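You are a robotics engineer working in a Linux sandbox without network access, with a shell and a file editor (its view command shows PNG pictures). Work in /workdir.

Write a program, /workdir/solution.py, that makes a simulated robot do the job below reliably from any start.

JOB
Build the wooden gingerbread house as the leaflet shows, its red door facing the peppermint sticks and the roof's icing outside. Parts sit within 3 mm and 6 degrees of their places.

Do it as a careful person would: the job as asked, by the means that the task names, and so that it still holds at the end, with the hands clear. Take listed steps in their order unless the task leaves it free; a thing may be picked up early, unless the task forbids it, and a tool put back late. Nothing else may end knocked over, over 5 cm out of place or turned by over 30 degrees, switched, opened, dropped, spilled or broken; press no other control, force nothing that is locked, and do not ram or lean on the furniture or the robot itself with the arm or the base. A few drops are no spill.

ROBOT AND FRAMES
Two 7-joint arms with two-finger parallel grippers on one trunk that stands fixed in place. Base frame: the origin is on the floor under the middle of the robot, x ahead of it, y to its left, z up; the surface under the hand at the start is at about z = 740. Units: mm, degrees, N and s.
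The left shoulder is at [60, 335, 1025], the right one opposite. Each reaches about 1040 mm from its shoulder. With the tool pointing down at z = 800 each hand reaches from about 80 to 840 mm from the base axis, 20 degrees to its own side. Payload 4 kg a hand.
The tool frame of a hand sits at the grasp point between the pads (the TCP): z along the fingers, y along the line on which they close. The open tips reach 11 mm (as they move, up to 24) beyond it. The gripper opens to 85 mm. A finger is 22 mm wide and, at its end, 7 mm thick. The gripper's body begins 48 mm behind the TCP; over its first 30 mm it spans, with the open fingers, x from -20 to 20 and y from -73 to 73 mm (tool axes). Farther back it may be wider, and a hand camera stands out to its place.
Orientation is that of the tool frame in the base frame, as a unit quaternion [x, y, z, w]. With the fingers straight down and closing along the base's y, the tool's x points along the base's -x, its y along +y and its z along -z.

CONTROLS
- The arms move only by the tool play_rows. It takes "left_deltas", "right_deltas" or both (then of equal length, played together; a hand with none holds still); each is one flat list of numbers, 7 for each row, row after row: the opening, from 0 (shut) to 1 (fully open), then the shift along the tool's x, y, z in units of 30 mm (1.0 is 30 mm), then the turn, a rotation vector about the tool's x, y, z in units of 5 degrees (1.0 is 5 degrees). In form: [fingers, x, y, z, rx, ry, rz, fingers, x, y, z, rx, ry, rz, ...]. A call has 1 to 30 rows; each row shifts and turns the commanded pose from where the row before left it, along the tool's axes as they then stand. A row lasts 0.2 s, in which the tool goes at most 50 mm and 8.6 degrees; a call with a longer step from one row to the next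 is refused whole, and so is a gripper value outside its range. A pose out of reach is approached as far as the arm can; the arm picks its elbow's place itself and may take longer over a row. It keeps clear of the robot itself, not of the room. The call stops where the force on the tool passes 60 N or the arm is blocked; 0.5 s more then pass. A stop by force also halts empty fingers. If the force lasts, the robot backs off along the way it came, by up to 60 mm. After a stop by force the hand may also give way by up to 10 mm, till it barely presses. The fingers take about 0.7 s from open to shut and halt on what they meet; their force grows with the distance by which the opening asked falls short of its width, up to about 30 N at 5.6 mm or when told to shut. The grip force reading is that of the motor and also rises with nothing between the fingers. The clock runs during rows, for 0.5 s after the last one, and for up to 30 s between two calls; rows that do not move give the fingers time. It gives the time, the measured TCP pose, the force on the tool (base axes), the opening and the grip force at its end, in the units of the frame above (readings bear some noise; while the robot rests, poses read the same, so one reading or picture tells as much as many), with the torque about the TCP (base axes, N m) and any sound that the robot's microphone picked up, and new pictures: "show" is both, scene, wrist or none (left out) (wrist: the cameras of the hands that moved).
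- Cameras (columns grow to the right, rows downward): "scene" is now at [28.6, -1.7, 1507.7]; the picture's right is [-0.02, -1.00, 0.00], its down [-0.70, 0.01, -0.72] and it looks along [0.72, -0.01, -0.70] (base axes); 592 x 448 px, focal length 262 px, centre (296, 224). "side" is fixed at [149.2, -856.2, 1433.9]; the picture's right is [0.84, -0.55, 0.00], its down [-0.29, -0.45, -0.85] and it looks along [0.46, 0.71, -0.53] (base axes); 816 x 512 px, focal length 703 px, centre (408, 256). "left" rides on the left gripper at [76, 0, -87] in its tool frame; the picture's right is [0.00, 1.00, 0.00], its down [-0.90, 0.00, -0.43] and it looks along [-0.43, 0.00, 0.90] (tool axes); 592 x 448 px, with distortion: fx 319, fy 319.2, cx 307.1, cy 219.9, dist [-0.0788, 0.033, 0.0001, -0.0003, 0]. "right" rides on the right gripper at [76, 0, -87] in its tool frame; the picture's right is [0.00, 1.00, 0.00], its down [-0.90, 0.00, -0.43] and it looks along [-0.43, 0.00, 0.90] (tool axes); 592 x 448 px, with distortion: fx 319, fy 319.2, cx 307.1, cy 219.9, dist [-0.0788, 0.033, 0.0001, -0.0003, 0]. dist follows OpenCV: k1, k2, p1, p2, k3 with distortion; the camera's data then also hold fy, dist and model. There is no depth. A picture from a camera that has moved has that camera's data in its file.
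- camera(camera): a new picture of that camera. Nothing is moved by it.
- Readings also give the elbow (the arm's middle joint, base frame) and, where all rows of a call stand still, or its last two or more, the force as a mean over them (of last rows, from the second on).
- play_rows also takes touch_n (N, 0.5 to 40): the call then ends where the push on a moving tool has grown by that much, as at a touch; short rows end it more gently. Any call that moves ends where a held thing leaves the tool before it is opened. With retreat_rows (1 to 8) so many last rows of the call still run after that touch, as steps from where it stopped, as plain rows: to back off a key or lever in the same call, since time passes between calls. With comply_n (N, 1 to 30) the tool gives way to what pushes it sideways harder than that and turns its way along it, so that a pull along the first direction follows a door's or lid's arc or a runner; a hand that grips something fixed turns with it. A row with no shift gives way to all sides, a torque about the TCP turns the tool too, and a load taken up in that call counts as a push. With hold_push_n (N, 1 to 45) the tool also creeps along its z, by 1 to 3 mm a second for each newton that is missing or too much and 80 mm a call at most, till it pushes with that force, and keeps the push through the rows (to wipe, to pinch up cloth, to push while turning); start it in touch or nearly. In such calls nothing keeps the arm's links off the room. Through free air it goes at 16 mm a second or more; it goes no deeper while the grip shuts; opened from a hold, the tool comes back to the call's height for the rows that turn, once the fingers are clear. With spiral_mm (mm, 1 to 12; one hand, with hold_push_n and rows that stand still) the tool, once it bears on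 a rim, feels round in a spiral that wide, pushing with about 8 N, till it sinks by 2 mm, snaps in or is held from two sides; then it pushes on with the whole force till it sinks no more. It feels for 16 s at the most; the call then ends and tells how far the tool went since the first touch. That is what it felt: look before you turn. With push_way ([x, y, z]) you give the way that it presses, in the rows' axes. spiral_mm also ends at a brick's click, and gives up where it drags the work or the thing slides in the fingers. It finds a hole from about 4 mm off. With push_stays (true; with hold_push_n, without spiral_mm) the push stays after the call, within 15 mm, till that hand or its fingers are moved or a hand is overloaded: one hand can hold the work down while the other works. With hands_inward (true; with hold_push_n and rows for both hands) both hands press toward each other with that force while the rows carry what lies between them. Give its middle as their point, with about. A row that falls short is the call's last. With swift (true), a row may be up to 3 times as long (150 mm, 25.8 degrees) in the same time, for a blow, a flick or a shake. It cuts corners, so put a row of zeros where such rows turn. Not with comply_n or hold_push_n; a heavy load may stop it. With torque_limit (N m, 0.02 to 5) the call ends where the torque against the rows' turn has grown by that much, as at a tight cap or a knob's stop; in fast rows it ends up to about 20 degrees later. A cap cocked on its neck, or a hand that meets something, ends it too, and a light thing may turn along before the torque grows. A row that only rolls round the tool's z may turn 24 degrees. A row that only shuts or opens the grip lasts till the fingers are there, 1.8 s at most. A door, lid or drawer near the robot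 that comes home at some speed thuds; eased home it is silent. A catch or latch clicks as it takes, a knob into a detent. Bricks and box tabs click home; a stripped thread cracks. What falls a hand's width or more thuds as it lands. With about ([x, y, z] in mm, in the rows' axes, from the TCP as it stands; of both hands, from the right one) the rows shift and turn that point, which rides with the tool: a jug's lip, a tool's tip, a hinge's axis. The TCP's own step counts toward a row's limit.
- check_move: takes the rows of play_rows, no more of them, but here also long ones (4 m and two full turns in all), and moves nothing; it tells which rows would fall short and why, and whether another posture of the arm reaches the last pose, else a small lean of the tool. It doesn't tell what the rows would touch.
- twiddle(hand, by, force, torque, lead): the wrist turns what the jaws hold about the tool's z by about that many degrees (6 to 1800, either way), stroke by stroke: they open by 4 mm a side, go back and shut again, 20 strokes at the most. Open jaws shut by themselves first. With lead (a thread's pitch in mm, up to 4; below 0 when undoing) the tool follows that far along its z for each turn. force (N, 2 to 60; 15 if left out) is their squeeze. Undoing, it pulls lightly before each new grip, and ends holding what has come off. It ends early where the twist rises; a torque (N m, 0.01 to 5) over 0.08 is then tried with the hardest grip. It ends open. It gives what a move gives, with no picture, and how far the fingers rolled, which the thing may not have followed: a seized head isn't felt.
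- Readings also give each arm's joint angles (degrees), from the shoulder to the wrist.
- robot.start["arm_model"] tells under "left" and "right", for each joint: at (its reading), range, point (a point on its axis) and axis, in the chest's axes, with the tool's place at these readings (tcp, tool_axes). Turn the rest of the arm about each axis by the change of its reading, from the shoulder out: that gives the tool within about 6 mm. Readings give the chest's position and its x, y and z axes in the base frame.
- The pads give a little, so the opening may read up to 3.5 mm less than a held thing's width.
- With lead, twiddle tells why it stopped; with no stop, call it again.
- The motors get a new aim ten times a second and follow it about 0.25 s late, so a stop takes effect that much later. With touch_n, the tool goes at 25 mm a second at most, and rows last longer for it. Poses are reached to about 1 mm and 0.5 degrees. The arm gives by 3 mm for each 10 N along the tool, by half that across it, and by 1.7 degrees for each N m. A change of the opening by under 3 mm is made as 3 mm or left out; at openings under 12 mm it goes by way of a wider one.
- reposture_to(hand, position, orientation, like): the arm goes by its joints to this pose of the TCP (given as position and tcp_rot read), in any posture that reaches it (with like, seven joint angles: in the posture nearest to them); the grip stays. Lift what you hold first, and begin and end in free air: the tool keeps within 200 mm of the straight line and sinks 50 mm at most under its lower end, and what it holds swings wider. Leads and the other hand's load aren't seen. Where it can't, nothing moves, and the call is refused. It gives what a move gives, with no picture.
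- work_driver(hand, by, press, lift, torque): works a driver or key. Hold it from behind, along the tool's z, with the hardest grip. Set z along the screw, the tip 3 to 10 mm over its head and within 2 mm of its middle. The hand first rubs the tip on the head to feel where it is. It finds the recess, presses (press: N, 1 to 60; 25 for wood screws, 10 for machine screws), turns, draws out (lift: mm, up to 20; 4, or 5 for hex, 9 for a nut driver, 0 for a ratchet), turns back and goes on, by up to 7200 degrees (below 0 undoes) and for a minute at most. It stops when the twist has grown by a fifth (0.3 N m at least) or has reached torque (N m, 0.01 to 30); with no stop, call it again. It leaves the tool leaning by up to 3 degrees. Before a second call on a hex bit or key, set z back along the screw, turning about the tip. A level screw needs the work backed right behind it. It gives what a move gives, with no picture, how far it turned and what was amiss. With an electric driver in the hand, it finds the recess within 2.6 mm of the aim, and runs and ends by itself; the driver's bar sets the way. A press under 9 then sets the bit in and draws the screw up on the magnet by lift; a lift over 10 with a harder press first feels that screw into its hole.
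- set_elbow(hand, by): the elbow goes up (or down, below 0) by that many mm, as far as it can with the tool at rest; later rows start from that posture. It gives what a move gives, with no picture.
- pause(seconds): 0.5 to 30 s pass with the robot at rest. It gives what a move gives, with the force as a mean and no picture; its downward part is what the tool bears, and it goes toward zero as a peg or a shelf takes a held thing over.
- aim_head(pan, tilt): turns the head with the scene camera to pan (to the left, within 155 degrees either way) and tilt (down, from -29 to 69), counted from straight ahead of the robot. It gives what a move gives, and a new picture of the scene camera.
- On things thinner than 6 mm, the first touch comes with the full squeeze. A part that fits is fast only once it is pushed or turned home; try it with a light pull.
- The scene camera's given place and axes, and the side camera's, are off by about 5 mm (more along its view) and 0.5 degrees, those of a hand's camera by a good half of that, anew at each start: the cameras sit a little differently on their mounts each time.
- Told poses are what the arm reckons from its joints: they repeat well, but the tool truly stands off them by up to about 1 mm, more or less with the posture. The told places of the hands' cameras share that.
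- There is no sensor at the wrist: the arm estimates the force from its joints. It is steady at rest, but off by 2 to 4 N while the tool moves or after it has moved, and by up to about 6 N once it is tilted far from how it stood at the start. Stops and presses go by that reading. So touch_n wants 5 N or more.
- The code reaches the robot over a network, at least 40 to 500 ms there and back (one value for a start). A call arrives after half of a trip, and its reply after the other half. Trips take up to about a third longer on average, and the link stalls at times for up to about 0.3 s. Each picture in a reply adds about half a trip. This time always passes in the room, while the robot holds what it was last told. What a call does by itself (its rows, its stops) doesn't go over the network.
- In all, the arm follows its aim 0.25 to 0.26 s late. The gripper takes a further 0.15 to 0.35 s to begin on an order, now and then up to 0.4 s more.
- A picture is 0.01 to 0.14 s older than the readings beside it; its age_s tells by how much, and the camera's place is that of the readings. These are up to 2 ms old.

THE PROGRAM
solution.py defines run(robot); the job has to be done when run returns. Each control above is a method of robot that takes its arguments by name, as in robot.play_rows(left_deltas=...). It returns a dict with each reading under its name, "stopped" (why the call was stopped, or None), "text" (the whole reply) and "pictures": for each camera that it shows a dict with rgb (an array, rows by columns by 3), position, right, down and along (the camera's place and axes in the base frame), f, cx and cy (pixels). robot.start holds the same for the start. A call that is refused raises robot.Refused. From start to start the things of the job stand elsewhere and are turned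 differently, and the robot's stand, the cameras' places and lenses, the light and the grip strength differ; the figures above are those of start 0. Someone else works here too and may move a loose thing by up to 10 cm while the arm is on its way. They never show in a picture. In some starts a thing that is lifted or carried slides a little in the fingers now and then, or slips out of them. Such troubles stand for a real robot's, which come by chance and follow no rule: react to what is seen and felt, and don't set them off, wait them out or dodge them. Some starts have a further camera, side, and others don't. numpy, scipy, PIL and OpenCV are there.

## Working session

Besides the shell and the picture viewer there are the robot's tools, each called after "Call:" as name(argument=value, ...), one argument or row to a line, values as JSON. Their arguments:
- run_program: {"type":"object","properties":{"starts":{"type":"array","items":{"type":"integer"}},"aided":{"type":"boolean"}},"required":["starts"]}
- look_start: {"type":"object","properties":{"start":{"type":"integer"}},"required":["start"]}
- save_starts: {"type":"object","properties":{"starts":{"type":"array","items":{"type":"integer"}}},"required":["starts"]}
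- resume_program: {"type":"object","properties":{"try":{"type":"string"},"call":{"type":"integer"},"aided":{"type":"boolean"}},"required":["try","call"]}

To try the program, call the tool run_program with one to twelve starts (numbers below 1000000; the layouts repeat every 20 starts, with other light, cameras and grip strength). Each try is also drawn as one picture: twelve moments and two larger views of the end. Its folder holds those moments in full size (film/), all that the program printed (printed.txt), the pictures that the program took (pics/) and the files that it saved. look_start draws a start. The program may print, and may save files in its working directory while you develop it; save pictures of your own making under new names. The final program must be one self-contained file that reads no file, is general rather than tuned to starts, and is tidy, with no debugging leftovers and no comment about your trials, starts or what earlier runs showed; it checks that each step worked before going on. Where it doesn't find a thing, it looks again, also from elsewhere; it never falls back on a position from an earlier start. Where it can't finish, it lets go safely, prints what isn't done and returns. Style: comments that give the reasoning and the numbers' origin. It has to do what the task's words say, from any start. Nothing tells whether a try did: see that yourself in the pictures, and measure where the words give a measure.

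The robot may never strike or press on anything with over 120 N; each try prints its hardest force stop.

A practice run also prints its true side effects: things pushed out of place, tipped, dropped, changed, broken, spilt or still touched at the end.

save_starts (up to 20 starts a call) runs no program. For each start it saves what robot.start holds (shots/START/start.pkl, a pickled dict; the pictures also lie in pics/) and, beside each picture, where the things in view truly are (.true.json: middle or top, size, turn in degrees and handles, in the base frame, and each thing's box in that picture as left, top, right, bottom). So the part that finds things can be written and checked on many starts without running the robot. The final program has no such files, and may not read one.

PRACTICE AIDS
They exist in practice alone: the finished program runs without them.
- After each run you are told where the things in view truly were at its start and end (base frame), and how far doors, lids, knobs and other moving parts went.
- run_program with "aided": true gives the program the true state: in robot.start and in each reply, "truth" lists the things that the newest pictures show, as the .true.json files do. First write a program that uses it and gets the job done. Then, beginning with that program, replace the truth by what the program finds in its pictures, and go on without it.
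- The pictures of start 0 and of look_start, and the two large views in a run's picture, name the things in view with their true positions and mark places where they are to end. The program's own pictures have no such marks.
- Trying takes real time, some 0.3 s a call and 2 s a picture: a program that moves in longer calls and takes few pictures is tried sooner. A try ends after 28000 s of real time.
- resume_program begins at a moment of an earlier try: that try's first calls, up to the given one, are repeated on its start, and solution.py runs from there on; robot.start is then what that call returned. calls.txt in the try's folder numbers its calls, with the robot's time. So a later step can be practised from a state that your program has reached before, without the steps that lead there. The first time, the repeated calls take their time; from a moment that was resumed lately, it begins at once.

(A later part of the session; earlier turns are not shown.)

Call:
run_program(
  starts=[21,22,24,25,26,27,28,29],
  aided=true,
)

```text
start 21: the program ran to its end; ended at 328 s after 237 calls; force stops 0; side effects: none; picture: runs/013_start21/film.png
truly, at the start (base frame, mm): door gable middle [462.0, 250.0, 825.0], turned -90.0 degrees; window gable middle [514.0, 250.0, 825.0], turned -90.0 degrees; side wall panel middle [414.0, 250.0, 799.0], turned -90.0 degrees; side wall panel middle [364.0, 250.0, 799.0], turned -90.0 degrees; roof panel middle [517.0, -250.0, 801.0], turned -90.0 degrees; roof panel middle [467.0, -250.0, 801.0], turned -90.0 degrees; chimney middle [404.0, -250.0, 792.0], turned -90.0 degrees; fir tree middle [309.0, 290.0, 802.0], turned -90.0 degrees; fir tree middle [309.0, 210.0, 802.0], turned -90.0 degrees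; peppermint stick middle [364.0, -195.0, 790.0], turned -90.0 degrees; peppermint stick middle [364.0, -305.0, 790.0], turned -90.0 degrees; red gumdrop middle [309.0, -305.0, 777.0], turned -90.0 degrees; yellow gumdrop middle [309.0, -195.0, 777.0], turned -90.0 degrees; green gumdrop middle [309.0, -250.0, 777.0], turned -90.0 degrees; slotted block middle [409.0, 250.0, 763.0], turned -90.0 degrees; snow base middle [399.0, 0.0, 764.0], turned -90.0 degrees
truly, at the end (base frame, mm): door gable middle [338.0, 74.0, 778.0], turned -89.0 degrees; window gable middle [480.0, 1.0, 827.0], turned -90.0 degrees; side wall panel middle [429.0, -50.0, 801.0], turned -180.0 degrees; side wall panel middle [413.0, 136.0, 782.0], turned -124.0 degrees; roof panel middle [484.0, -36.0, 869.0], turned 175.0 degrees; roof panel middle [467.0, -250.0, 801.0], turned -90.0 degrees; chimney middle [417.0, -138.0, 785.0], turned -90.0 degrees; fir tree middle [309.0, 290.0, 802.0], turned -90.0 degrees; fir tree middle [351.0, 167.0, 787.0], turned -91.0 degrees; peppermint stick middle [364.0, -195.0, 790.0], turned -90.0 degrees; peppermint stick middle [364.0, -305.0, 790.0], turned -90.0 degrees; red gumdrop middle [309.0, -305.0, 777.0], turned -90.0 degrees; yellow gumdrop middle [310.0, -71.0, 785.0], turned -8.0 degrees; green gumdrop middle [309.0, -250.0, 777.0], turned -90.0 degrees; slotted block middle [409.0, -250.0, 763.0], turned -90.0 degrees; slotted block middle [409.0, 250.0, 763.0], turned -90.0 degrees
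mode 1
time 327.8

start 22: the program ran to its end; ended at 108 s after 68 calls; force stops 0; side effects: none; picture: runs/013_start22/film.png
truly, at the start (base frame, mm): door gable middle [462.0, 200.0, 825.0], turned -90.0 degrees; window gable middle [514.0, 200.0, 825.0], turned -90.0 degrees; side wall panel middle [414.0, 200.0, 799.0], turned -90.0 degrees; side wall panel middle [364.0, 200.0, 799.0], turned -90.0 degrees; roof panel middle [517.0, -300.0, 801.0], turned -90.0 degrees; roof panel middle [467.0, -300.0, 801.0], turned -90.0 degrees; chimney middle [404.0, -300.0, 792.0], turned -90.0 degrees; fir tree middle [309.0, 240.0, 802.0], turned -90.0 degrees; fir tree middle [309.0, 160.0, 802.0], turned -90.0 degrees; peppermint stick middle [364.0, -245.0, 790.0], turned -90.0 degrees; peppermint stick middle [364.0, -355.0, 790.0], turned -90.0 degrees; red gumdrop middle [309.0, -355.0, 777.0], turned -90.0 degrees; yellow gumdrop middle [309.0, -245.0, 777.0], turned -90.0 degrees; green gumdrop middle [309.0, -300.0, 777.0], turned -90.0 degrees; slotted block middle [409.0, -300.0, 763.0], turned -90.0 degrees; snow base middle [399.0, -50.0, 764.0], turned -90.0 degrees
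truly, at the end (base frame, mm): door gable middle [457.0, 200.0, 825.0], turned -90.0 degrees; window gable middle [482.0, 178.0, 831.0], turned -90.0 degrees; side wall panel middle [414.0, 200.0, 799.0], turned -90.0 degrees; side wall panel middle [364.0, 200.0, 799.0], turned -90.0 degrees; roof panel middle [517.0, -300.0, 801.0], turned -90.0 degrees; roof panel middle [467.0, -300.0, 801.0], turned -90.0 degrees; chimney middle [404.0, -300.0, 792.0], turned -90.0 degrees; fir tree middle [309.0, 240.0, 802.0], turned -90.0 degrees; fir tree middle [309.0, 160.0, 802.0], turned -90.0 degrees; peppermint stick middle [364.0, -245.0, 790.0], turned -90.0 degrees; peppermint stick middle [364.0, -355.0, 790.0], turned -90.0 degrees; red gumdrop middle [309.0, -355.0, 777.0], turned -90.0 degrees; yellow gumdrop middle [309.0, -245.0, 777.0], turned -90.0 degrees; green gumdrop middle [309.0, -300.0, 777.0], turned -90.0 degrees; slotted block middle [409.0, 200.0, 763.0], turned -90.0 degrees; slotted block middle [409.0, -300.0, 763.0], turned -90.0 degrees
mode 0
TROUBLE door gable the fingers met something on their way to the door gable
time 108.2

start 24: the program ran to its end; ended at 336 s after 233 calls; force stops 0; side effects: none; picture: runs/013_start24/film.png
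truly, at the start (base frame, mm): door gable middle [462.0, 250.0, 825.0], turned -90.0 degrees; window gable middle [514.0, 250.0, 825.0], turned -90.0 degrees; side wall panel middle [414.0, 250.0, 799.0], turned -90.0 degrees; side wall panel middle [364.0, 250.0, 799.0], turned -90.0 degrees; roof panel middle [517.0, -250.0, 801.0], turned -90.0 degrees; roof panel middle [467.0, -250.0, 801.0], turned -90.0 degrees; chimney middle [404.0, -250.0, 792.0], turned -90.0 degrees; fir tree middle [309.0, 290.0, 802.0], turned -90.0 degrees; fir tree middle [309.0, 210.0, 802.0], turned -90.0 degrees; peppermint stick middle [364.0, -195.0, 790.0], turned -90.0 degrees; peppermint stick middle [364.0, -305.0, 790.0], turned -90.0 degrees; red gumdrop middle [309.0, -305.0, 777.0], turned -90.0 degrees; yellow gumdrop middle [309.0, -195.0, 777.0], turned -90.0 degrees; green gumdrop middle [309.0, -250.0, 777.0], turned -90.0 degrees; slotted block middle [409.0, -250.0, 763.0], turned -90.0 degrees; slotted block middle [409.0, 250.0, 763.0], turned -90.0 degrees
truly, at the end (base frame, mm): door gable middle [382.0, 0.0, 827.0], turned -90.0 degrees; window gable middle [581.0, 209.0, 761.0], turned -90.0 degrees; side wall panel middle [545.0, 118.0, 770.0], turned -139.0 degrees; side wall panel middle [429.0, 50.0, 801.0], turned -180.0 degrees; roof panel middle [517.0, -250.0, 801.0], turned -90.0 degrees; roof panel middle [451.0, -99.0, 779.0], turned -34.0 degrees; chimney middle [417.0, 6.0, 789.0], turned -178.0 degrees; fir tree middle [309.0, 290.0, 802.0], turned -90.0 degrees; fir tree middle [309.0, 210.0, 802.0], turned -90.0 degrees; peppermint stick middle [334.0, -143.0, 772.0], turned -40.0 degrees; peppermint stick middle [364.0, -305.0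, 790.0], turned -90.0 degrees; red gumdrop middle [289.0, -125.0, 765.0], turned 72.0 degrees; yellow gumdrop middle [309.0, -195.0, 777.0], turned -90.0 degrees; green gumdrop middle [309.0, -250.0, 777.0], turned -90.0 degrees; slotted block middle [409.0, -250.0, 763.0], turned -90.0 degrees; slotted block middle [409.0, 250.0, 763.0], turned -90.0 degrees
mode 0
time 336.1

start 25: the program ran to its end; ended at 431 s after 313 calls; force stops 0; side effects: none; picture: runs/013_start25/film.png
truly, at the start (base frame, mm): door gable middle [512.0, 300.0, 825.0], turned -90.0 degrees; window gable middle [564.0, 300.0, 825.0], turned -90.0 degrees; side wall panel middle [464.0, 300.0, 799.0], turned -90.0 degrees; side wall panel middle [414.0, 300.0, 799.0], turned -90.0 degrees; roof panel middle [567.0, -200.0, 801.0], turned -90.0 degrees; roof panel middle [517.0, -200.0, 801.0], turned -90.0 degrees; chimney middle [454.0, -200.0, 792.0], turned -90.0 degrees; fir tree middle [359.0, 340.0, 802.0], turned -90.0 degrees; fir tree middle [359.0, 260.0, 802.0], turned -90.0 degrees; peppermint stick middle [414.0, -145.0, 790.0], turned -90.0 degrees; peppermint stick middle [414.0, -255.0, 790.0], turned -90.0 degrees; red gumdrop middle [359.0, -255.0, 777.0], turned -90.0 degrees; yellow gumdrop middle [359.0, -145.0, 777.0], turned -90.0 degrees; green gumdrop middle [359.0, -200.0, 777.0], turned -90.0 degrees; slotted block middle [459.0, 300.0, 763.0], turned -90.0 degrees; slotted block middle [459.0, -200.0, 763.0], turned -90.0 degrees
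truly, at the end (base frame, mm): door gable middle [432.0, 50.0, 827.0], turned -90.0 degrees; window gable middle [524.0, 50.0, 827.0], turned -90.0 degrees; side wall panel middle [479.0, 0.0, 801.0], turned -180.0 degrees; side wall panel middle [479.0, 100.0, 801.0], turned -180.0 degrees; roof panel middle [479.0, 83.0, 865.0], turned 180.0 degrees; roof panel middle [479.0, 17.0, 865.0], turned 0.0 degrees; chimney middle [462.0, -140.0, 804.0], turned -90.0 degrees; fir tree middle [437.0, 269.0, 775.0], turned 169.0 degrees; fir tree middle [359.0, 260.0, 802.0], turned -90.0 degrees; peppermint stick middle [414.0, -145.0, 790.0], turned -90.0 degrees; peppermint stick middle [396.0, -99.0, 760.0], turned -94.0 degrees; red gumdrop middle [359.0, -255.0, 777.0], turned -90.0 degrees; yellow gumdrop middle [358.0, -34.0, 790.0], turned -43.0 degrees; green gumdrop middle [358.0, -212.0, 783.0], turned 28.0 degrees; slotted block middle [459.0, 300.0, 763.0], turned -90.0 degrees; slotted block middle [459.0, -200.0, 763.0], turned -90.0 degrees
mode 4
time 430.5

start 26: the program ran to its end; ended at 171 s after 122 calls; force stops 0; side effects: house wall1 is still touched; picture: runs/013_start26/film.png
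truly, at the start (base frame, mm): door gable middle [512.0, 300.0, 825.0], turned -90.0 degrees; window gable middle [564.0, 300.0, 825.0], turned -90.0 degrees; side wall panel middle [464.0, 300.0, 799.0], turned -90.0 degrees; side wall panel middle [414.0, 300.0, 799.0], turned -90.0 degrees; roof panel middle [567.0, -200.0, 801.0], turned -90.0 degrees; roof panel middle [517.0, -200.0, 801.0], turned -90.0 degrees; chimney middle [454.0, -200.0, 792.0], turned -90.0 degrees; fir tree middle [359.0, 340.0, 802.0], turned -90.0 degrees; fir tree middle [359.0, 260.0, 802.0], turned -90.0 degrees; peppermint stick middle [414.0, -145.0, 790.0], turned -90.0 degrees; peppermint stick middle [414.0, -255.0, 790.0], turned -90.0 degrees; red gumdrop middle [359.0, -255.0, 777.0], turned -90.0 degrees; yellow gumdrop middle [359.0, -145.0, 777.0], turned -90.0 degrees; green gumdrop middle [359.0, -200.0, 777.0], turned -90.0 degrees; slotted block middle [459.0, 300.0, 763.0], turned -90.0 degrees; slotted block middle [459.0, -200.0, 763.0], turned -90.0 degrees
truly, at the end (base frame, mm): door gable middle [428.0, 50.0, 827.0], turned -90.0 degrees; window gable middle [524.0, 50.0, 827.0], turned -90.0 degrees; side wall panel middle [479.0, 0.0, 801.0], turned -180.0 degrees; side wall panel middle [479.0, 101.0, 832.0], turned -180.0 degrees; roof panel middle [567.0, -200.0, 801.0], turned -90.0 degrees; roof panel middle [517.0, -200.0, 801.0], turned -90.0 degrees; chimney middle [454.0, -200.0, 792.0], turned -90.0 degrees; fir tree middle [359.0, 340.0, 802.0], turned -90.0 degrees; fir tree middle [359.0, 260.0, 802.0], turned -90.0 degrees; peppermint stick middle [414.0, -145.0, 790.0], turned -90.0 degrees; peppermint stick middle [414.0, -255.0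, 790.0], turned -90.0 degrees; red gumdrop middle [359.0, -255.0, 777.0], turned -90.0 degrees; yellow gumdrop middle [359.0, -145.0, 777.0], turned -90.0 degrees; green gumdrop middle [359.0, -200.0, 777.0], turned -90.0 degrees; snow base middle [449.0, 50.0, 764.0], turned -90.0 degrees; oak pastry board middle [459.0, 50.0, 747.0], turned -90.0 degrees
mode 4
TROUBLE left wall the snow base is not where it was
time 171.2

start 27: the program ran to its end; ended at 455 s after 322 calls; force stops 0; side effects: none; picture: runs/013_start27/film.png
truly, at the start (base frame, mm): door gable middle [512.0, 350.0, 825.0], turned -90.0 degrees; window gable middle [564.0, 350.0, 825.0], turned -90.0 degrees; side wall panel middle [464.0, 350.0, 799.0], turned -90.0 degrees; side wall panel middle [414.0, 350.0, 799.0], turned -90.0 degrees; roof panel middle [567.0, -150.0, 801.0], turned -90.0 degrees; roof panel middle [517.0, -150.0, 801.0], turned -90.0 degrees; chimney middle [454.0, -150.0, 792.0], turned -90.0 degrees; fir tree middle [359.0, 390.0, 802.0], turned -90.0 degrees; fir tree middle [359.0, 310.0, 802.0], turned -90.0 degrees; peppermint stick middle [414.0, -95.0, 790.0], turned -90.0 degrees; peppermint stick middle [414.0, -205.0, 790.0], turned -90.0 degrees; red gumdrop middle [359.0, -205.0, 777.0], turned -90.0 degrees; yellow gumdrop middle [359.0, -95.0, 777.0], turned -90.0 degrees; green gumdrop middle [359.0, -150.0, 777.0], turned -90.0 degrees; slotted block middle [459.0, 350.0, 763.0], turned -90.0 degrees; snow base middle [449.0, 100.0, 764.0], turned -90.0 degrees
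truly, at the end (base frame, mm): door gable middle [432.0, 100.0, 827.0], turned -90.0 degrees; window gable middle [524.0, 100.0, 827.0], turned -90.0 degrees; side wall panel middle [479.0, 150.0, 801.0], turned -180.0 degrees; roof panel middle [479.0, 133.0, 865.0], turned -180.0 degrees; roof panel middle [479.0, 67.0, 865.0], turned 0.0 degrees; chimney middle [501.0, -50.0, 770.0], turned -177.0 degrees; fir tree middle [429.0, 253.0, 767.0], turned 45.0 degrees; fir tree middle [359.0, 310.0, 802.0], turned -90.0 degrees; peppermint stick middle [414.0, -95.0, 790.0], turned -90.0 degrees; peppermint stick middle [379.0, 20.0, 804.0], turned -15.0 degrees; red gumdrop middle [359.0, -205.0, 777.0], turned -90.0 degrees; yellow gumdrop middle [359.0, -52.0, 765.0], turned 16.0 degrees; green gumdrop middle [359.0, -150.0, 777.0], turned -90.0 degrees; slotted block middle [459.0, 350.0, 763.0], turned -90.0 degrees; slotted block middle [459.0, -150.0, 763.0], turned -90.0 degrees; snow base middle [449.0, 100.0, 764.0], turned -90.0 degrees
mode 4
time 454.4

start 28: the program ran to its end; ended at 452 s after 318 calls; force stops 0; side effects: house yellow drop on the floor; picture: runs/013_start28/film.png
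truly, at the start (base frame, mm): door gable middle [512.0, 250.0, 825.0], turned -90.0 degrees; window gable middle [564.0, 250.0, 825.0], turned -90.0 degrees; side wall panel middle [464.0, 250.0, 799.0], turned -90.0 degrees; side wall panel middle [414.0, 250.0, 799.0], turned -90.0 degrees; roof panel middle [567.0, -250.0, 801.0], turned -90.0 degrees; roof panel middle [517.0, -250.0, 801.0], turned -90.0 degrees; chimney middle [454.0, -250.0, 792.0], turned -90.0 degrees; fir tree middle [359.0, 290.0, 802.0], turned -90.0 degrees; fir tree middle [359.0, 210.0, 802.0], turned -90.0 degrees; peppermint stick middle [414.0, -195.0, 790.0], turned -90.0 degrees; peppermint stick middle [414.0, -305.0, 790.0], turned -90.0 degrees; red gumdrop middle [359.0, -305.0, 777.0], turned -90.0 degrees; yellow gumdrop middle [359.0, -195.0, 777.0], turned -90.0 degrees; green gumdrop middle [359.0, -250.0, 777.0], turned -90.0 degrees; slotted block middle [459.0, 250.0, 763.0], turned -90.0 degrees; snow base middle [449.0, 0.0, 764.0], turned -90.0 degrees
truly, at the end (base frame, mm): door gable middle [432.0, 0.0, 827.0], turned -90.0 degrees; window gable middle [524.0, 0.0, 827.0], turned -90.0 degrees; side wall panel middle [479.0, -49.0, 801.0], turned -180.0 degrees; side wall panel middle [479.0, 51.0, 801.0], turned 180.0 degrees; roof panel middle [479.0, 33.0, 865.0], turned 180.0 degrees; roof panel middle [478.0, -33.0, 865.0], turned 0.0 degrees; chimney middle [515.0, -84.0, 789.0], turned -87.0 degrees; fir tree middle [437.0, 156.0, 784.0], turned -98.0 degrees; fir tree middle [359.0, 210.0, 802.0], turned -90.0 degrees; peppermint stick middle [414.0, -195.0, 790.0], turned -90.0 degrees; peppermint stick middle [372.0, -147.0, 760.0], turned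 51.0 degrees; red gumdrop middle [359.0, -305.0, 777.0], turned -90.0 degrees; yellow gumdrop middle [-6.0, -499.0, 11.0], turned -51.0 degrees; green gumdrop middle [358.0, -196.0, 777.0], turned -82.0 degrees; slotted block middle [459.0, -250.0, 763.0], turned -90.0 degrees; slotted block middle [459.0, 250.0, 763.0], turned -90.0 degrees
mode 4
time 452.2

start 29: the program ran to its end; ended at 450 s after 315 calls; force stops 0; side effects: none; picture: runs/013_start29/film.png
truly, at the start (base frame, mm): door gable middle [512.0, 200.0, 825.0], turned -90.0 degrees; window gable middle [564.0, 200.0, 825.0], turned -90.0 degrees; side wall panel middle [464.0, 200.0, 799.0], turned -90.0 degrees; side wall panel middle [414.0, 200.0, 799.0], turned -90.0 degrees; roof panel middle [567.0, -300.0, 801.0], turned -90.0 degrees; roof panel middle [517.0, -300.0, 801.0], turned -90.0 degrees; chimney middle [454.0, -300.0, 792.0], turned -90.0 degrees; fir tree middle [359.0, 240.0, 802.0], turned -90.0 degrees; fir tree middle [359.0, 160.0, 802.0], turned -90.0 degrees; peppermint stick middle [414.0, -245.0, 790.0], turned -90.0 degrees; peppermint stick middle [414.0, -355.0, 790.0], turned -90.0 degrees; red gumdrop middle [359.0, -355.0, 777.0], turned -90.0 degrees; yellow gumdrop middle [359.0, -245.0, 777.0], turned -90.0 degrees; green gumdrop middle [359.0, -300.0, 777.0], turned -90.0 degrees; slotted block middle [459.0, -300.0, 763.0], turned -90.0 degrees; slotted block middle [459.0, 200.0, 763.0], turned -90.0 degrees
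truly, at the end (base frame, mm): door gable middle [427.0, -50.0, 827.0], turned -90.0 degrees; window gable middle [524.0, -50.0, 827.0], turned -90.0 degrees; side wall panel middle [479.0, -100.0, 801.0], turned 180.0 degrees; side wall panel middle [479.0, 0.0, 801.0], turned 180.0 degrees; roof panel middle [479.0, -17.0, 865.0], turned 180.0 degrees; roof panel middle [478.0, -83.0, 865.0], turned 0.0 degrees; chimney middle [535.0, -265.0, 788.0], turned -67.0 degrees; fir tree middle [415.0, 240.0, 775.0], turned 134.0 degrees; fir tree middle [359.0, 160.0, 802.0], turned -90.0 degrees; peppermint stick middle [414.0, -245.0, 790.0], turned -90.0 degrees; peppermint stick middle [368.0, -281.0, 778.0], turned -88.0 degrees; red gumdrop middle [359.0, -355.0, 777.0], turned -90.0 degrees; yellow gumdrop middle [359.0, -114.0, 790.0], turned -30.0 degrees; green gumdrop middle [360.0, -238.0, 788.0], turned -68.0 degrees; slotted block middle [459.0, -300.0, 763.0], turned -90.0 degrees; slotted block middle [459.0, 200.0, 763.0], turned -90.0 degrees
mode 4
time 450.4
```

```bash
cd /workdir; ls; ls src dev runs; wc -l src/*; cat dev/mk.sh; cat src/a_geom.py src/b_models.py
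```

```text
__pycache__
dev
pics
runs
shots
solution.py
src
start0
v
dev:
P.json
base.py
cal.py
dbg.py
drop.py
e1.py
e2.py
e3.py
e4.py
e5.py
e6.py
e7.py
lg.sh
lib.py
logm.py
mk.sh
mont.py
mounts.pkl
old_e_arm.py
pv.py
r1.py
r2.py
rec.py
shapes.py
t1.py
t10.py
t11.py
t12.py
t13.py
t2.py
t3.py
t4.py
t5.py
t6.py
t7.py
t8.py
t9.py
tr.py
vis.py

runs:
002_start0
003_start0
004_start0
005_start0
006_start0
007_start0
008_start1
008_start19
008_start3
009_start0
009_start15
009_start16
009_start19
010_start19
011_start20
011_start39
012_start39
013_start21
013_start22
013_start24
013_start25
013_start26
013_start27
013_start28
013_start29

src:
a_geom.py
b_models.py
c_vision.py
d_kit.py
e_arm.py
f_job.py
   65 src/a_geom.py
  327 src/b_models.py
  229 src/c_vision.py
   88 src/d_kit.py
  142 src/e_arm.py
  320 src/f_job.py
 1171 total
#!/bin/bash
# usage: mk.sh file...  -> solution.py from the library and these files
cd /workdir; cat src/[a-y]_*.py "$@" > solution.py; python -m py_compile solution.py && wc -l solution.py
import functools
import itertools
import typing

import cv2
import numpy as np
from scipy.optimize import least_squares
from scipy.spatial import ConvexHull
from scipy.spatial.transform import Rotation

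# ---------------------------------------------------------------- poses
# A pose is a 4 x 4 matrix; lengths are in mm and angles in degrees.


def vec(*values):
    return np.array(values, float)


def unit(v):
    return v / np.maximum(np.linalg.norm(v, axis=-1, keepdims=True), 1e-9)


def pose(position=(0, 0, 0), rotation=None):
    T = np.eye(4)
    T[:3, 3] = position
    if rotation is not None:
        T[:3, :3] = rotation
    return T


def shift(x=0.0, y=0.0, z=0.0):
    return pose((x, y, z))


def turn(x=0.0, y=0.0, z=0.0):
    """The turn with this rotation vector."""
    return pose(rotation=cv2.Rodrigues(np.radians(vec(x, y, z)))[0])


def step_pose(step):
    """The pose for six numbers: a shift and a rotation vector."""
    return shift(*step[:3]) @ turn(*step[3:])


def pose_step(T):
    return np.r_[T[:3, 3], Rotation.from_matrix(T[:3, :3]).as_rotvec(degrees=True)]


def inverse(T):
    return pose(-T[:3, :3].T @ T[:3, 3], T[:3, :3].T)


def apply(T, points):
    return np.asarray(points) @ T[:3, :3].T + T[:3, 3]


def apart(A, B):
    """How far two poses are apart: mm and degrees."""
    step = pose_step(inverse(A) @ B)
    return np.linalg.norm(step[:3]), np.linalg.norm(step[3:])


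UP = vec(0, 0, 1)
FINGERS_DOWN = turn(y=180)

# ---------------------------------------------------------------- shapes
# The kit's and the gripper's measures were taken from hand-camera pictures. A part's own frame
# has z up and its origin where the part meets the top of its holder; plates are thin along x.

# Colours as a top face shows them, for a camera that shows the snow base as 200, 200, 200.
PAINTS = dict(snow=(200, 200, 200), hole=(85, 85, 85), oak=(170, 135, 100), slot=(60, 45, 30),
              board=(90, 76, 62), table=(95, 70, 56), ginger=(145, 82, 45), icing=(215, 215, 215),
              pane=(210, 165, 65), door=(150, 40, 36), brick=(135, 42, 36), fir=(55, 110, 68),
              red=(175, 62, 62), yellow=(200, 170, 55), green=(70, 130, 88), stripe=(170, 55, 55),
              hand=(45, 45, 50), pad=(55, 55, 60))
PAINT = {name: number for number, name in enumerate(PAINTS)}
COLOURS = np.array(list(PAINTS.values()), np.float32)
TAB = 12.0      # every tab, peg and tenon goes this deep into its holder
PLATE = 6.0     # thickness of the plates
TEXELS = 4      # per mm, of the painted faces
SKIN = 4.0


def along(corners, spacing):
    """Points about `spacing` apart along pairs of corners, and the direction at each."""
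    points, ways = [], []
    for a, b in corners:
        count = max(1, int(round(np.linalg.norm(b - a) / spacing)))
        points.append(a + np.outer((np.arange(count) + 0.5) / count, b - a))
        ways.append(np.tile(unit(b - a), (count, 1)))
    return np.vstack(points), np.vstack(ways)


def ring(points):
    return list(zip(points, np.roll(points, -1, 0)))


class Solid:
    """A convex piece, stretched between polygons that have equally many corners."""

    def __init__(self, paint, *polygons):
        polygons = [np.array(p, float) for p in polygons]
        self.paint = PAINT[paint]
        self.corners = np.vstack(polygons)
        self.planes = np.unique(ConvexHull(self.corners).equations.round(5), axis=0)
        self.lines = [line for p in polygons for line in ring(p)]
        self.lines += [line for a, b in zip(polygons, polygons[1:]) for line in zip(a, b)]


def prism(paint, outline, low=-PLATE / 2, high=PLATE / 2):
    """An outline in y and z, drawn out along x."""
    return Solid(paint, *([(x, y, z) for y, z in outline] for x in (low, high)))


def rectangle(left, right, low, high):
    return np.array([(left, low), (right, low), (right, high), (left, high)], float)


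def box(paint, x, y, z):
    return prism(paint, rectangle(*y, *z), *x)


def circle(x, y, radius, sides=16):
    a = np.linspace(0, 2 * np.pi, sides, endpoint=False)
    return np.c_[x + radius * np.cos(a), y + radius * np.sin(a)]


def turned(paint, *levels, sides=16):
    """A round piece about z, from (radius, height) pairs."""
    return Solid(paint, *(np.c_[circle(0, 0, r, sides), np.full(sides, z)] for r, z in levels))


def mirrored(outline):
    return np.array(outline, float) * (-1, 1)


def stroke(line, width):
    """The outline of a line of icing."""
    across = unit(np.gradient(line, axis=0))[:, ::-1] * (-width / 2, width / 2)
    return np.vstack([line + across, (line - across)[::-1]])


class Print:
    """Polygons painted on the face where coordinate `axis` equals `level`."""

    def __init__(self, axis, level, *figures):
        self.axis, self.level = axis, level
        self.others = [k for k in range(3) if k != axis]
        corners = np.vstack([polygon for _, polygon in figures])
        self.low = corners.min(0) - 1
        size = ((corners.max(0) + 1 - self.low) * TEXELS).astype(int)
        self.texture = np.full(size[::-1], -1, np.int16)
        self.lines = []
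        for paint, polygon in figures:
            fine = np.round((polygon - self.low) * TEXELS * 16).astype(np.int32)
            cv2.fillPoly(self.texture, [fine], PAINT[paint], shift=4)
            self.lines += ring(np.insert(np.array(polygon, float), axis, level, 1))

    def paint_over(self, points, paints):
        texel = np.round((points[:, self.others] - self.low) * TEXELS).astype(int)
        on = np.flatnonzero((abs(points[:, self.axis] - self.level) < 0.02) & (texel >= 0).all(1)
                            & (texel < self.texture.shape[::-1]).all(1))
        found = self.texture[texel[on, 1], texel[on, 0]]
        paints[on[found >= 0]] = found[found >= 0]


class Stripes:
    """The two red bands that wind round a peppermint stick."""

    def __init__(self, radius, low, high, period, width, start):
        self.low, self.high, self.period, self.width, self.start = low, high, period, width, start
        z = np.linspace(low, high, 49)
        self.lines = []
        for offset in (0, width, period, period + width):
            a = np.pi * (z - start - offset) / period
            helix = np.c_[radius * np.cos(a), radius * np.sin(a), z]
            self.lines += zip(helix, helix[1:])

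    def paint_over(self, points, paints):
        x, y, z = points.T
        phase = (z - self.start - self.period * np.arctan2(y, x) / np.pi) % self.period
        paints[(phase < self.width) & (z > self.low) & (z < self.high)] = PAINT['stripe']


class Shape:
    """Convex solids with prints on them."""

    def __init__(self, solids, prints=(), spacing=1.5):
        self.solids, self.prints, self.spacing = solids, prints, spacing
        self.corners = np.vstack([s.corners for s in solids])
        self.low, self.high = self.corners.min(0), self.corners.max(0)
        self.middle = (self.low + self.high) / 2
        self.radius = np.linalg.norm(self.corners - self.middle, axis=1).max()

    def edges(self):
        return along([line for piece in (*self.solids, *self.prints) for line in piece.lines], self.spacing)

    def frame(self):
        """Points along the solids' edges: where two convex solids meet, an edge of one is in the other."""
        points = along([line for solid in self.solids for line in solid.lines], max(3, self.radius / 40))[0]
        points = np.vstack([self.corners, points])
        return points[np.unique(np.round(points / 2), axis=0, return_index=True)[1]]

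    def skin(self):
        """Points strewn over the outside, one for each SKIN square mm, with their normals and paints."""
        random = np.random.default_rng(0)
        pieces = []
        for solid in self.solids:
            hull = ConvexHull(solid.corners)
            facets = solid.corners[hull.simplices]
            areas = np.linalg.norm(np.cross(facets[:, 1] - facets[:, 0], facets[:, 2] - facets[:, 0]), axis=1)
            chosen = random.choice(len(areas), int(hull.area / SKIN), p=areas / areas.sum())
            points = (facets[chosen] * random.dirichlet((1, 1, 1), len(chosen))[..., None]).sum(1)
            pieces.append((points, hull.equations[chosen, :3], np.full(len(chosen), solid.paint)))
        points, normals, paints = (np.concatenate(column) for column in zip(*pieces))
        for figure in self.prints:
            figure.paint_over(points, paints)
        outside = random.permutation(np.flatnonzero(self.heights(points + 0.2 * normals) > 0))
        return points[outside], normals[outside], paints[outside]

    def heights(self, points):
        """How far each point is outside (a little too little off corners); below 0 it is inside."""
        return np.min([(s.planes[:, :3] @ points.T + s.planes[:, 3:]).max(0) for s in self.solids], axis=0)

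    def gap(self, points, limit):
        """How near these points come, if nearer than `limit`."""
        reach = max(limit, 0)
        points = points[((points > self.low - reach) & (points < self.high + reach)).all(1)]
        return min(limit, self.heights(points).min()) if len(points) else limit


def tab(width, paint='ginger'):
    """A plate's tab; its end is chamfered by 1 mm."""
    levels = ((1, -TAB), (0, 1 - TAB), (0, 0))
    return Solid(paint, *(np.c_[rectangle(c - PLATE / 2, PLATE / 2 - c, c - width / 2, width / 2 - c), np.full(4, z)]
                          for c, z in levels))


def windows(near, far, low, high):
    """Two windows, one on each side: a white frame with four yellow panes."""
    figures = []
    y, z = (near + far) / 2, (low + high) / 2
    columns, rows = ((near + 2.5, y - 1.2), (y + 1.2, far - 2.5)), ((low + 2.5, z - 1.2), (z + 1.2, high - 2.5))
    for side in (1, -1):
        figures.append(('icing', rectangle(near, far, low, high) * (side, 1)))
        figures += [('pane', rectangle(*ys, *zs) * (side, 1)) for ys in columns for zs in rows]
    return figures


# The roof rests on the gables' slopes, with its lower edge in the corner of their hooks.
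HOOK = vec(64.3, 64.0)
APEX = 118.0
SLOPE = np.degrees(np.arctan2(APEX - HOOK[1], HOOK[0]))
ROOF_LENGTH = 83.0


def gable(with_door):
    hook = [(55.7, 48.2), (76, 65.3), (71.5, 70.1), (55.7, 56.7)]
    solids = [tab(60), prism('ginger', rectangle(-55.7, 55.7, 0, 56.7)), prism('ginger', hook), prism('ginger', mirrored(hook)),
              prism('ginger', [(-55.7, 56.7), (55.7, 56.7), HOOK, (0, APEX), HOOK * (-1, 1)])]
    u, t = np.linspace(-5, 5, 61), np.linspace(0, 2 * np.pi, 32, endpoint=False)
    scallops = stroke(np.c_[9.86 * u, 110.8 - 8.28 * abs(u) - 3.4 * abs(np.sin(np.pi * u))], 2.8)
    heart = 0.67 * np.c_[16 * np.sin(t) ** 3, 13 * np.cos(t) - 5 * np.cos(2 * t) - 2 * np.cos(3 * t) - np.cos(4 * t)] + (0, 80.6)
    icing = [('icing', scallops), ('icing', heart)]
    if with_door:
        arch = [(15.5 * np.cos(a), 38.8 + 15.5 * np.sin(a)) for a in np.linspace(0, np.pi, 9)]
        solids.append(prism('door', [(-15.5, 0), (15.5, 0), *arch], -6, -3))
        return Shape(solids, [Print(0, -3, *icing, *windows(24.5, 45, 24.5, 50.9))])
    return Shape(solids, [Print(0, x, *icing, *windows(8.8, 36.1, 24.5, 50.9)) for x in (-3, 3)])


def wall():
    return Shape([tab(44), prism('ginger', rectangle(-40.9, 40.9, 0, 66))],
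                 [Print(0, x, *windows(6.9, 29.3, 19.1, 46.6)) for x in (-3, 3)])


def tree():
    tiers = ((22.7, 6.2, 9.1, 28.3), (17.7, 28.3, 6.2, 48.4), (12.7, 48.4, 0.2, 71.3))
    return Shape([tab(16), prism('fir', rectangle(-11.8, 11.8, 0, 6.2))]
                 + [prism('fir', [(-a, low), (a, low), (b, high), (-b, high)]) for a, low, b, high in tiers], spacing=1)


def roof():
    """A panel with a notch for the chimney, icing on its front and a batten on its back."""
    top = ROOF_LENGTH - TAB
    u = np.linspace(-3, 3, 61)
    icing = [('icing', stroke(np.c_[19.6 * u, 54.5 - 15.8 * row - 10.2 * abs(np.sin(np.pi * (u + row / 2)))], 2.7))
             for row in range(4)]
    batten = Solid('ginger', *(np.insert(rectangle(-y, y, 23.5, 31.5), 0, x, 1) for x, y in ((3, 41), (8, 38))))
    return Shape([box('ginger', (-3, 3), (-62.3, 62.3), (-TAB, top - 11)), batten]
                 + [box('ginger', (-3, 3), y, (top - 11, top)) for y in ((-62.3, -9.5), (9.5, 62.3))], [Print(0, -3, *icing)])


def chimney():
    """Its underside is cut to straddle the ridge; the tenon goes into the panels' notches."""
    half = [(0, 17.5), (16, 4.5), (16, 47), (0, 47)]
    return Shape([prism('brick', half, -14.8, 14.8), prism('brick', mirrored(half), -14.8, 14.8),
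                  box('brick', (-8, 8), (-7, 7), (-TAB, 17.5)), box('icing', (-15.2, 15.2), (-16.2, 16.2), (47, 51.5))], spacing=1)


def stick():
    return Shape([turned('icing', (5, -TAB), (6, 1 - TAB), (6, 46.5), (5, 47.5))], [Stripes(6, -10, 44, 14, 6.3, 11.7)], 1)


def gumdrop(colour):
    return Shape([turned('oak', (3, -11.5), (4, -10.5), (4, 0)), turned(colour, (11, 0), (10.4, 14), (9, 18.6), (5.5, 20.5))], spacing=1)


def slot(x, y, length_x, length_y):
    return rectangle(x - length_x / 2, x + length_x / 2, y - length_y / 2, y + length_y / 2)


def snow_base():
    holes = [slot(75, 0, 6.8, 60.8), slot(-15, 0, 6.8, 60.8), circle(-80, 0, 4.4)]
    for side in (1, -1):
        holes += [slot(30, 50 * side, 44.8, 6.8), slot(-22, 98 * side, 6.8, 16.8),
                  circle(-47, 32 * side, 6.4), circle(-76, 80 * side, 4.4)]
    return Shape([box('snow', (-100, 100), (-125, 125), (-20, 0))], [Print(2, 0, *(('hole', h) for h in holes))], 2)


def slotted_block(holes):
    return Shape([box('oak', (-125, 125), (-78, 78), (-18, 0))], [Print(2, 0, *(('slot', h) for h in holes))], 2)


def link(a, b, thickness, width):
    """A bar of the finger linkage from joint a to joint b (y, z in the tool's frame)."""
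    way = unit(b - a) * thickness / 2
    across = way[::-1] * (-1, 1)
    return [a - way + across, a - way - across, b + way - across, b + way + across], width / 2


def finger_tip(opening):
    """How far the tips reach beyond the TCP: each finger swings on a link of 57.5 mm."""
    return np.sqrt(57.5 ** 2 - (opening / 2 - 5.7) ** 2) - 33.3


@functools.lru_cache(maxsize=None)
def gripper(opening):
    """The hand in the tool's frame; the first two solids are the pads."""
    y, tip = opening / 2, finger_tip(opening)
    knuckle = vec(y + 7.5, tip - 44.5)
    heel = knuckle + (18, -6.5)
    crank = vec(30.6, -83.8)
    swing = np.radians(46) * (1 - opening / 85)
    crank_end = crank + 31.8 * vec(np.cos(swing - 0.13), np.sin(swing - 0.13))
    pieces = [(rectangle(y, y + 6.5, tip - 37.5, tip), 11),
              (rectangle(y + 6.5, y + 10.5, tip - 37.5, tip - 8), 8),
              ([(y + 1.5, tip - 37.5), (y + 10.5, tip - 30), heel + (6, 3), heel + (3, -6), (y + 1.5, tip - 50)], 13.5),
              link(vec(13.2, -77.8), knuckle, 12, 39), link(crank_end, heel, 12, 27), link(crank, crank_end, 14, 27)]
    solids = [prism('hand' if k else 'pad', np.array(outline, float) * (side, 1), -half, half)
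              for k, (outline, half) in enumerate(pieces) for side in (1, -1)]
    solids += [box('hand', (-16, 16), (-24, 24), (-100, -49)), box('hand', (-30, 30), (-38, 38), (-100, -75)),
               turned('hand', (39, -135), (39, -97), sides=10), turned('hand', (48, -340), (48, -135), sides=10),
               box('hand', (-57, -33), (-15, 15), (-122, -80)), box('hand', (30, 83), (-47, 47), (-160, -133)),
               box('hand', (63, 98), (-15, 15), (-118, -88))]
    return Shape(solids, spacing=1)


class Body:
    """A shape that stands somewhere, on its own or on (or in the hand of) another body."""

    def __init__(self, name, shape, local, parent=None):
        self.name, self.shape, self.local, self.parent = name, shape, local, parent

    @property
    def pose(self):
        return self.local if self.parent is None else self.parent.pose @ self.local

    def put(self, T, parent):
        self.parent = parent
        self.local = T if parent is None else inverse(parent.pose) @ T

    @property
    def middle(self):
        return apply(self.pose, self.shape.middle)


def clearance(shape, T, bodies, limit):
    """The least gap, up to `limit`, between a shape at pose T and the bodies; below 0 they overlap."""
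    back = inverse(T)
    for body in bodies:
        relative = back @ body.pose
        middle = apply(relative, body.shape.middle)
        if np.linalg.norm(middle - np.clip(middle, shape.low, shape.high)) < body.shape.radius + max(limit, 0):
            limit = shape.gap(apply(relative, body.shape.frame), limit)
            limit = body.shape.gap(apply(inverse(relative), shape.frame), limit)
    return limit
```

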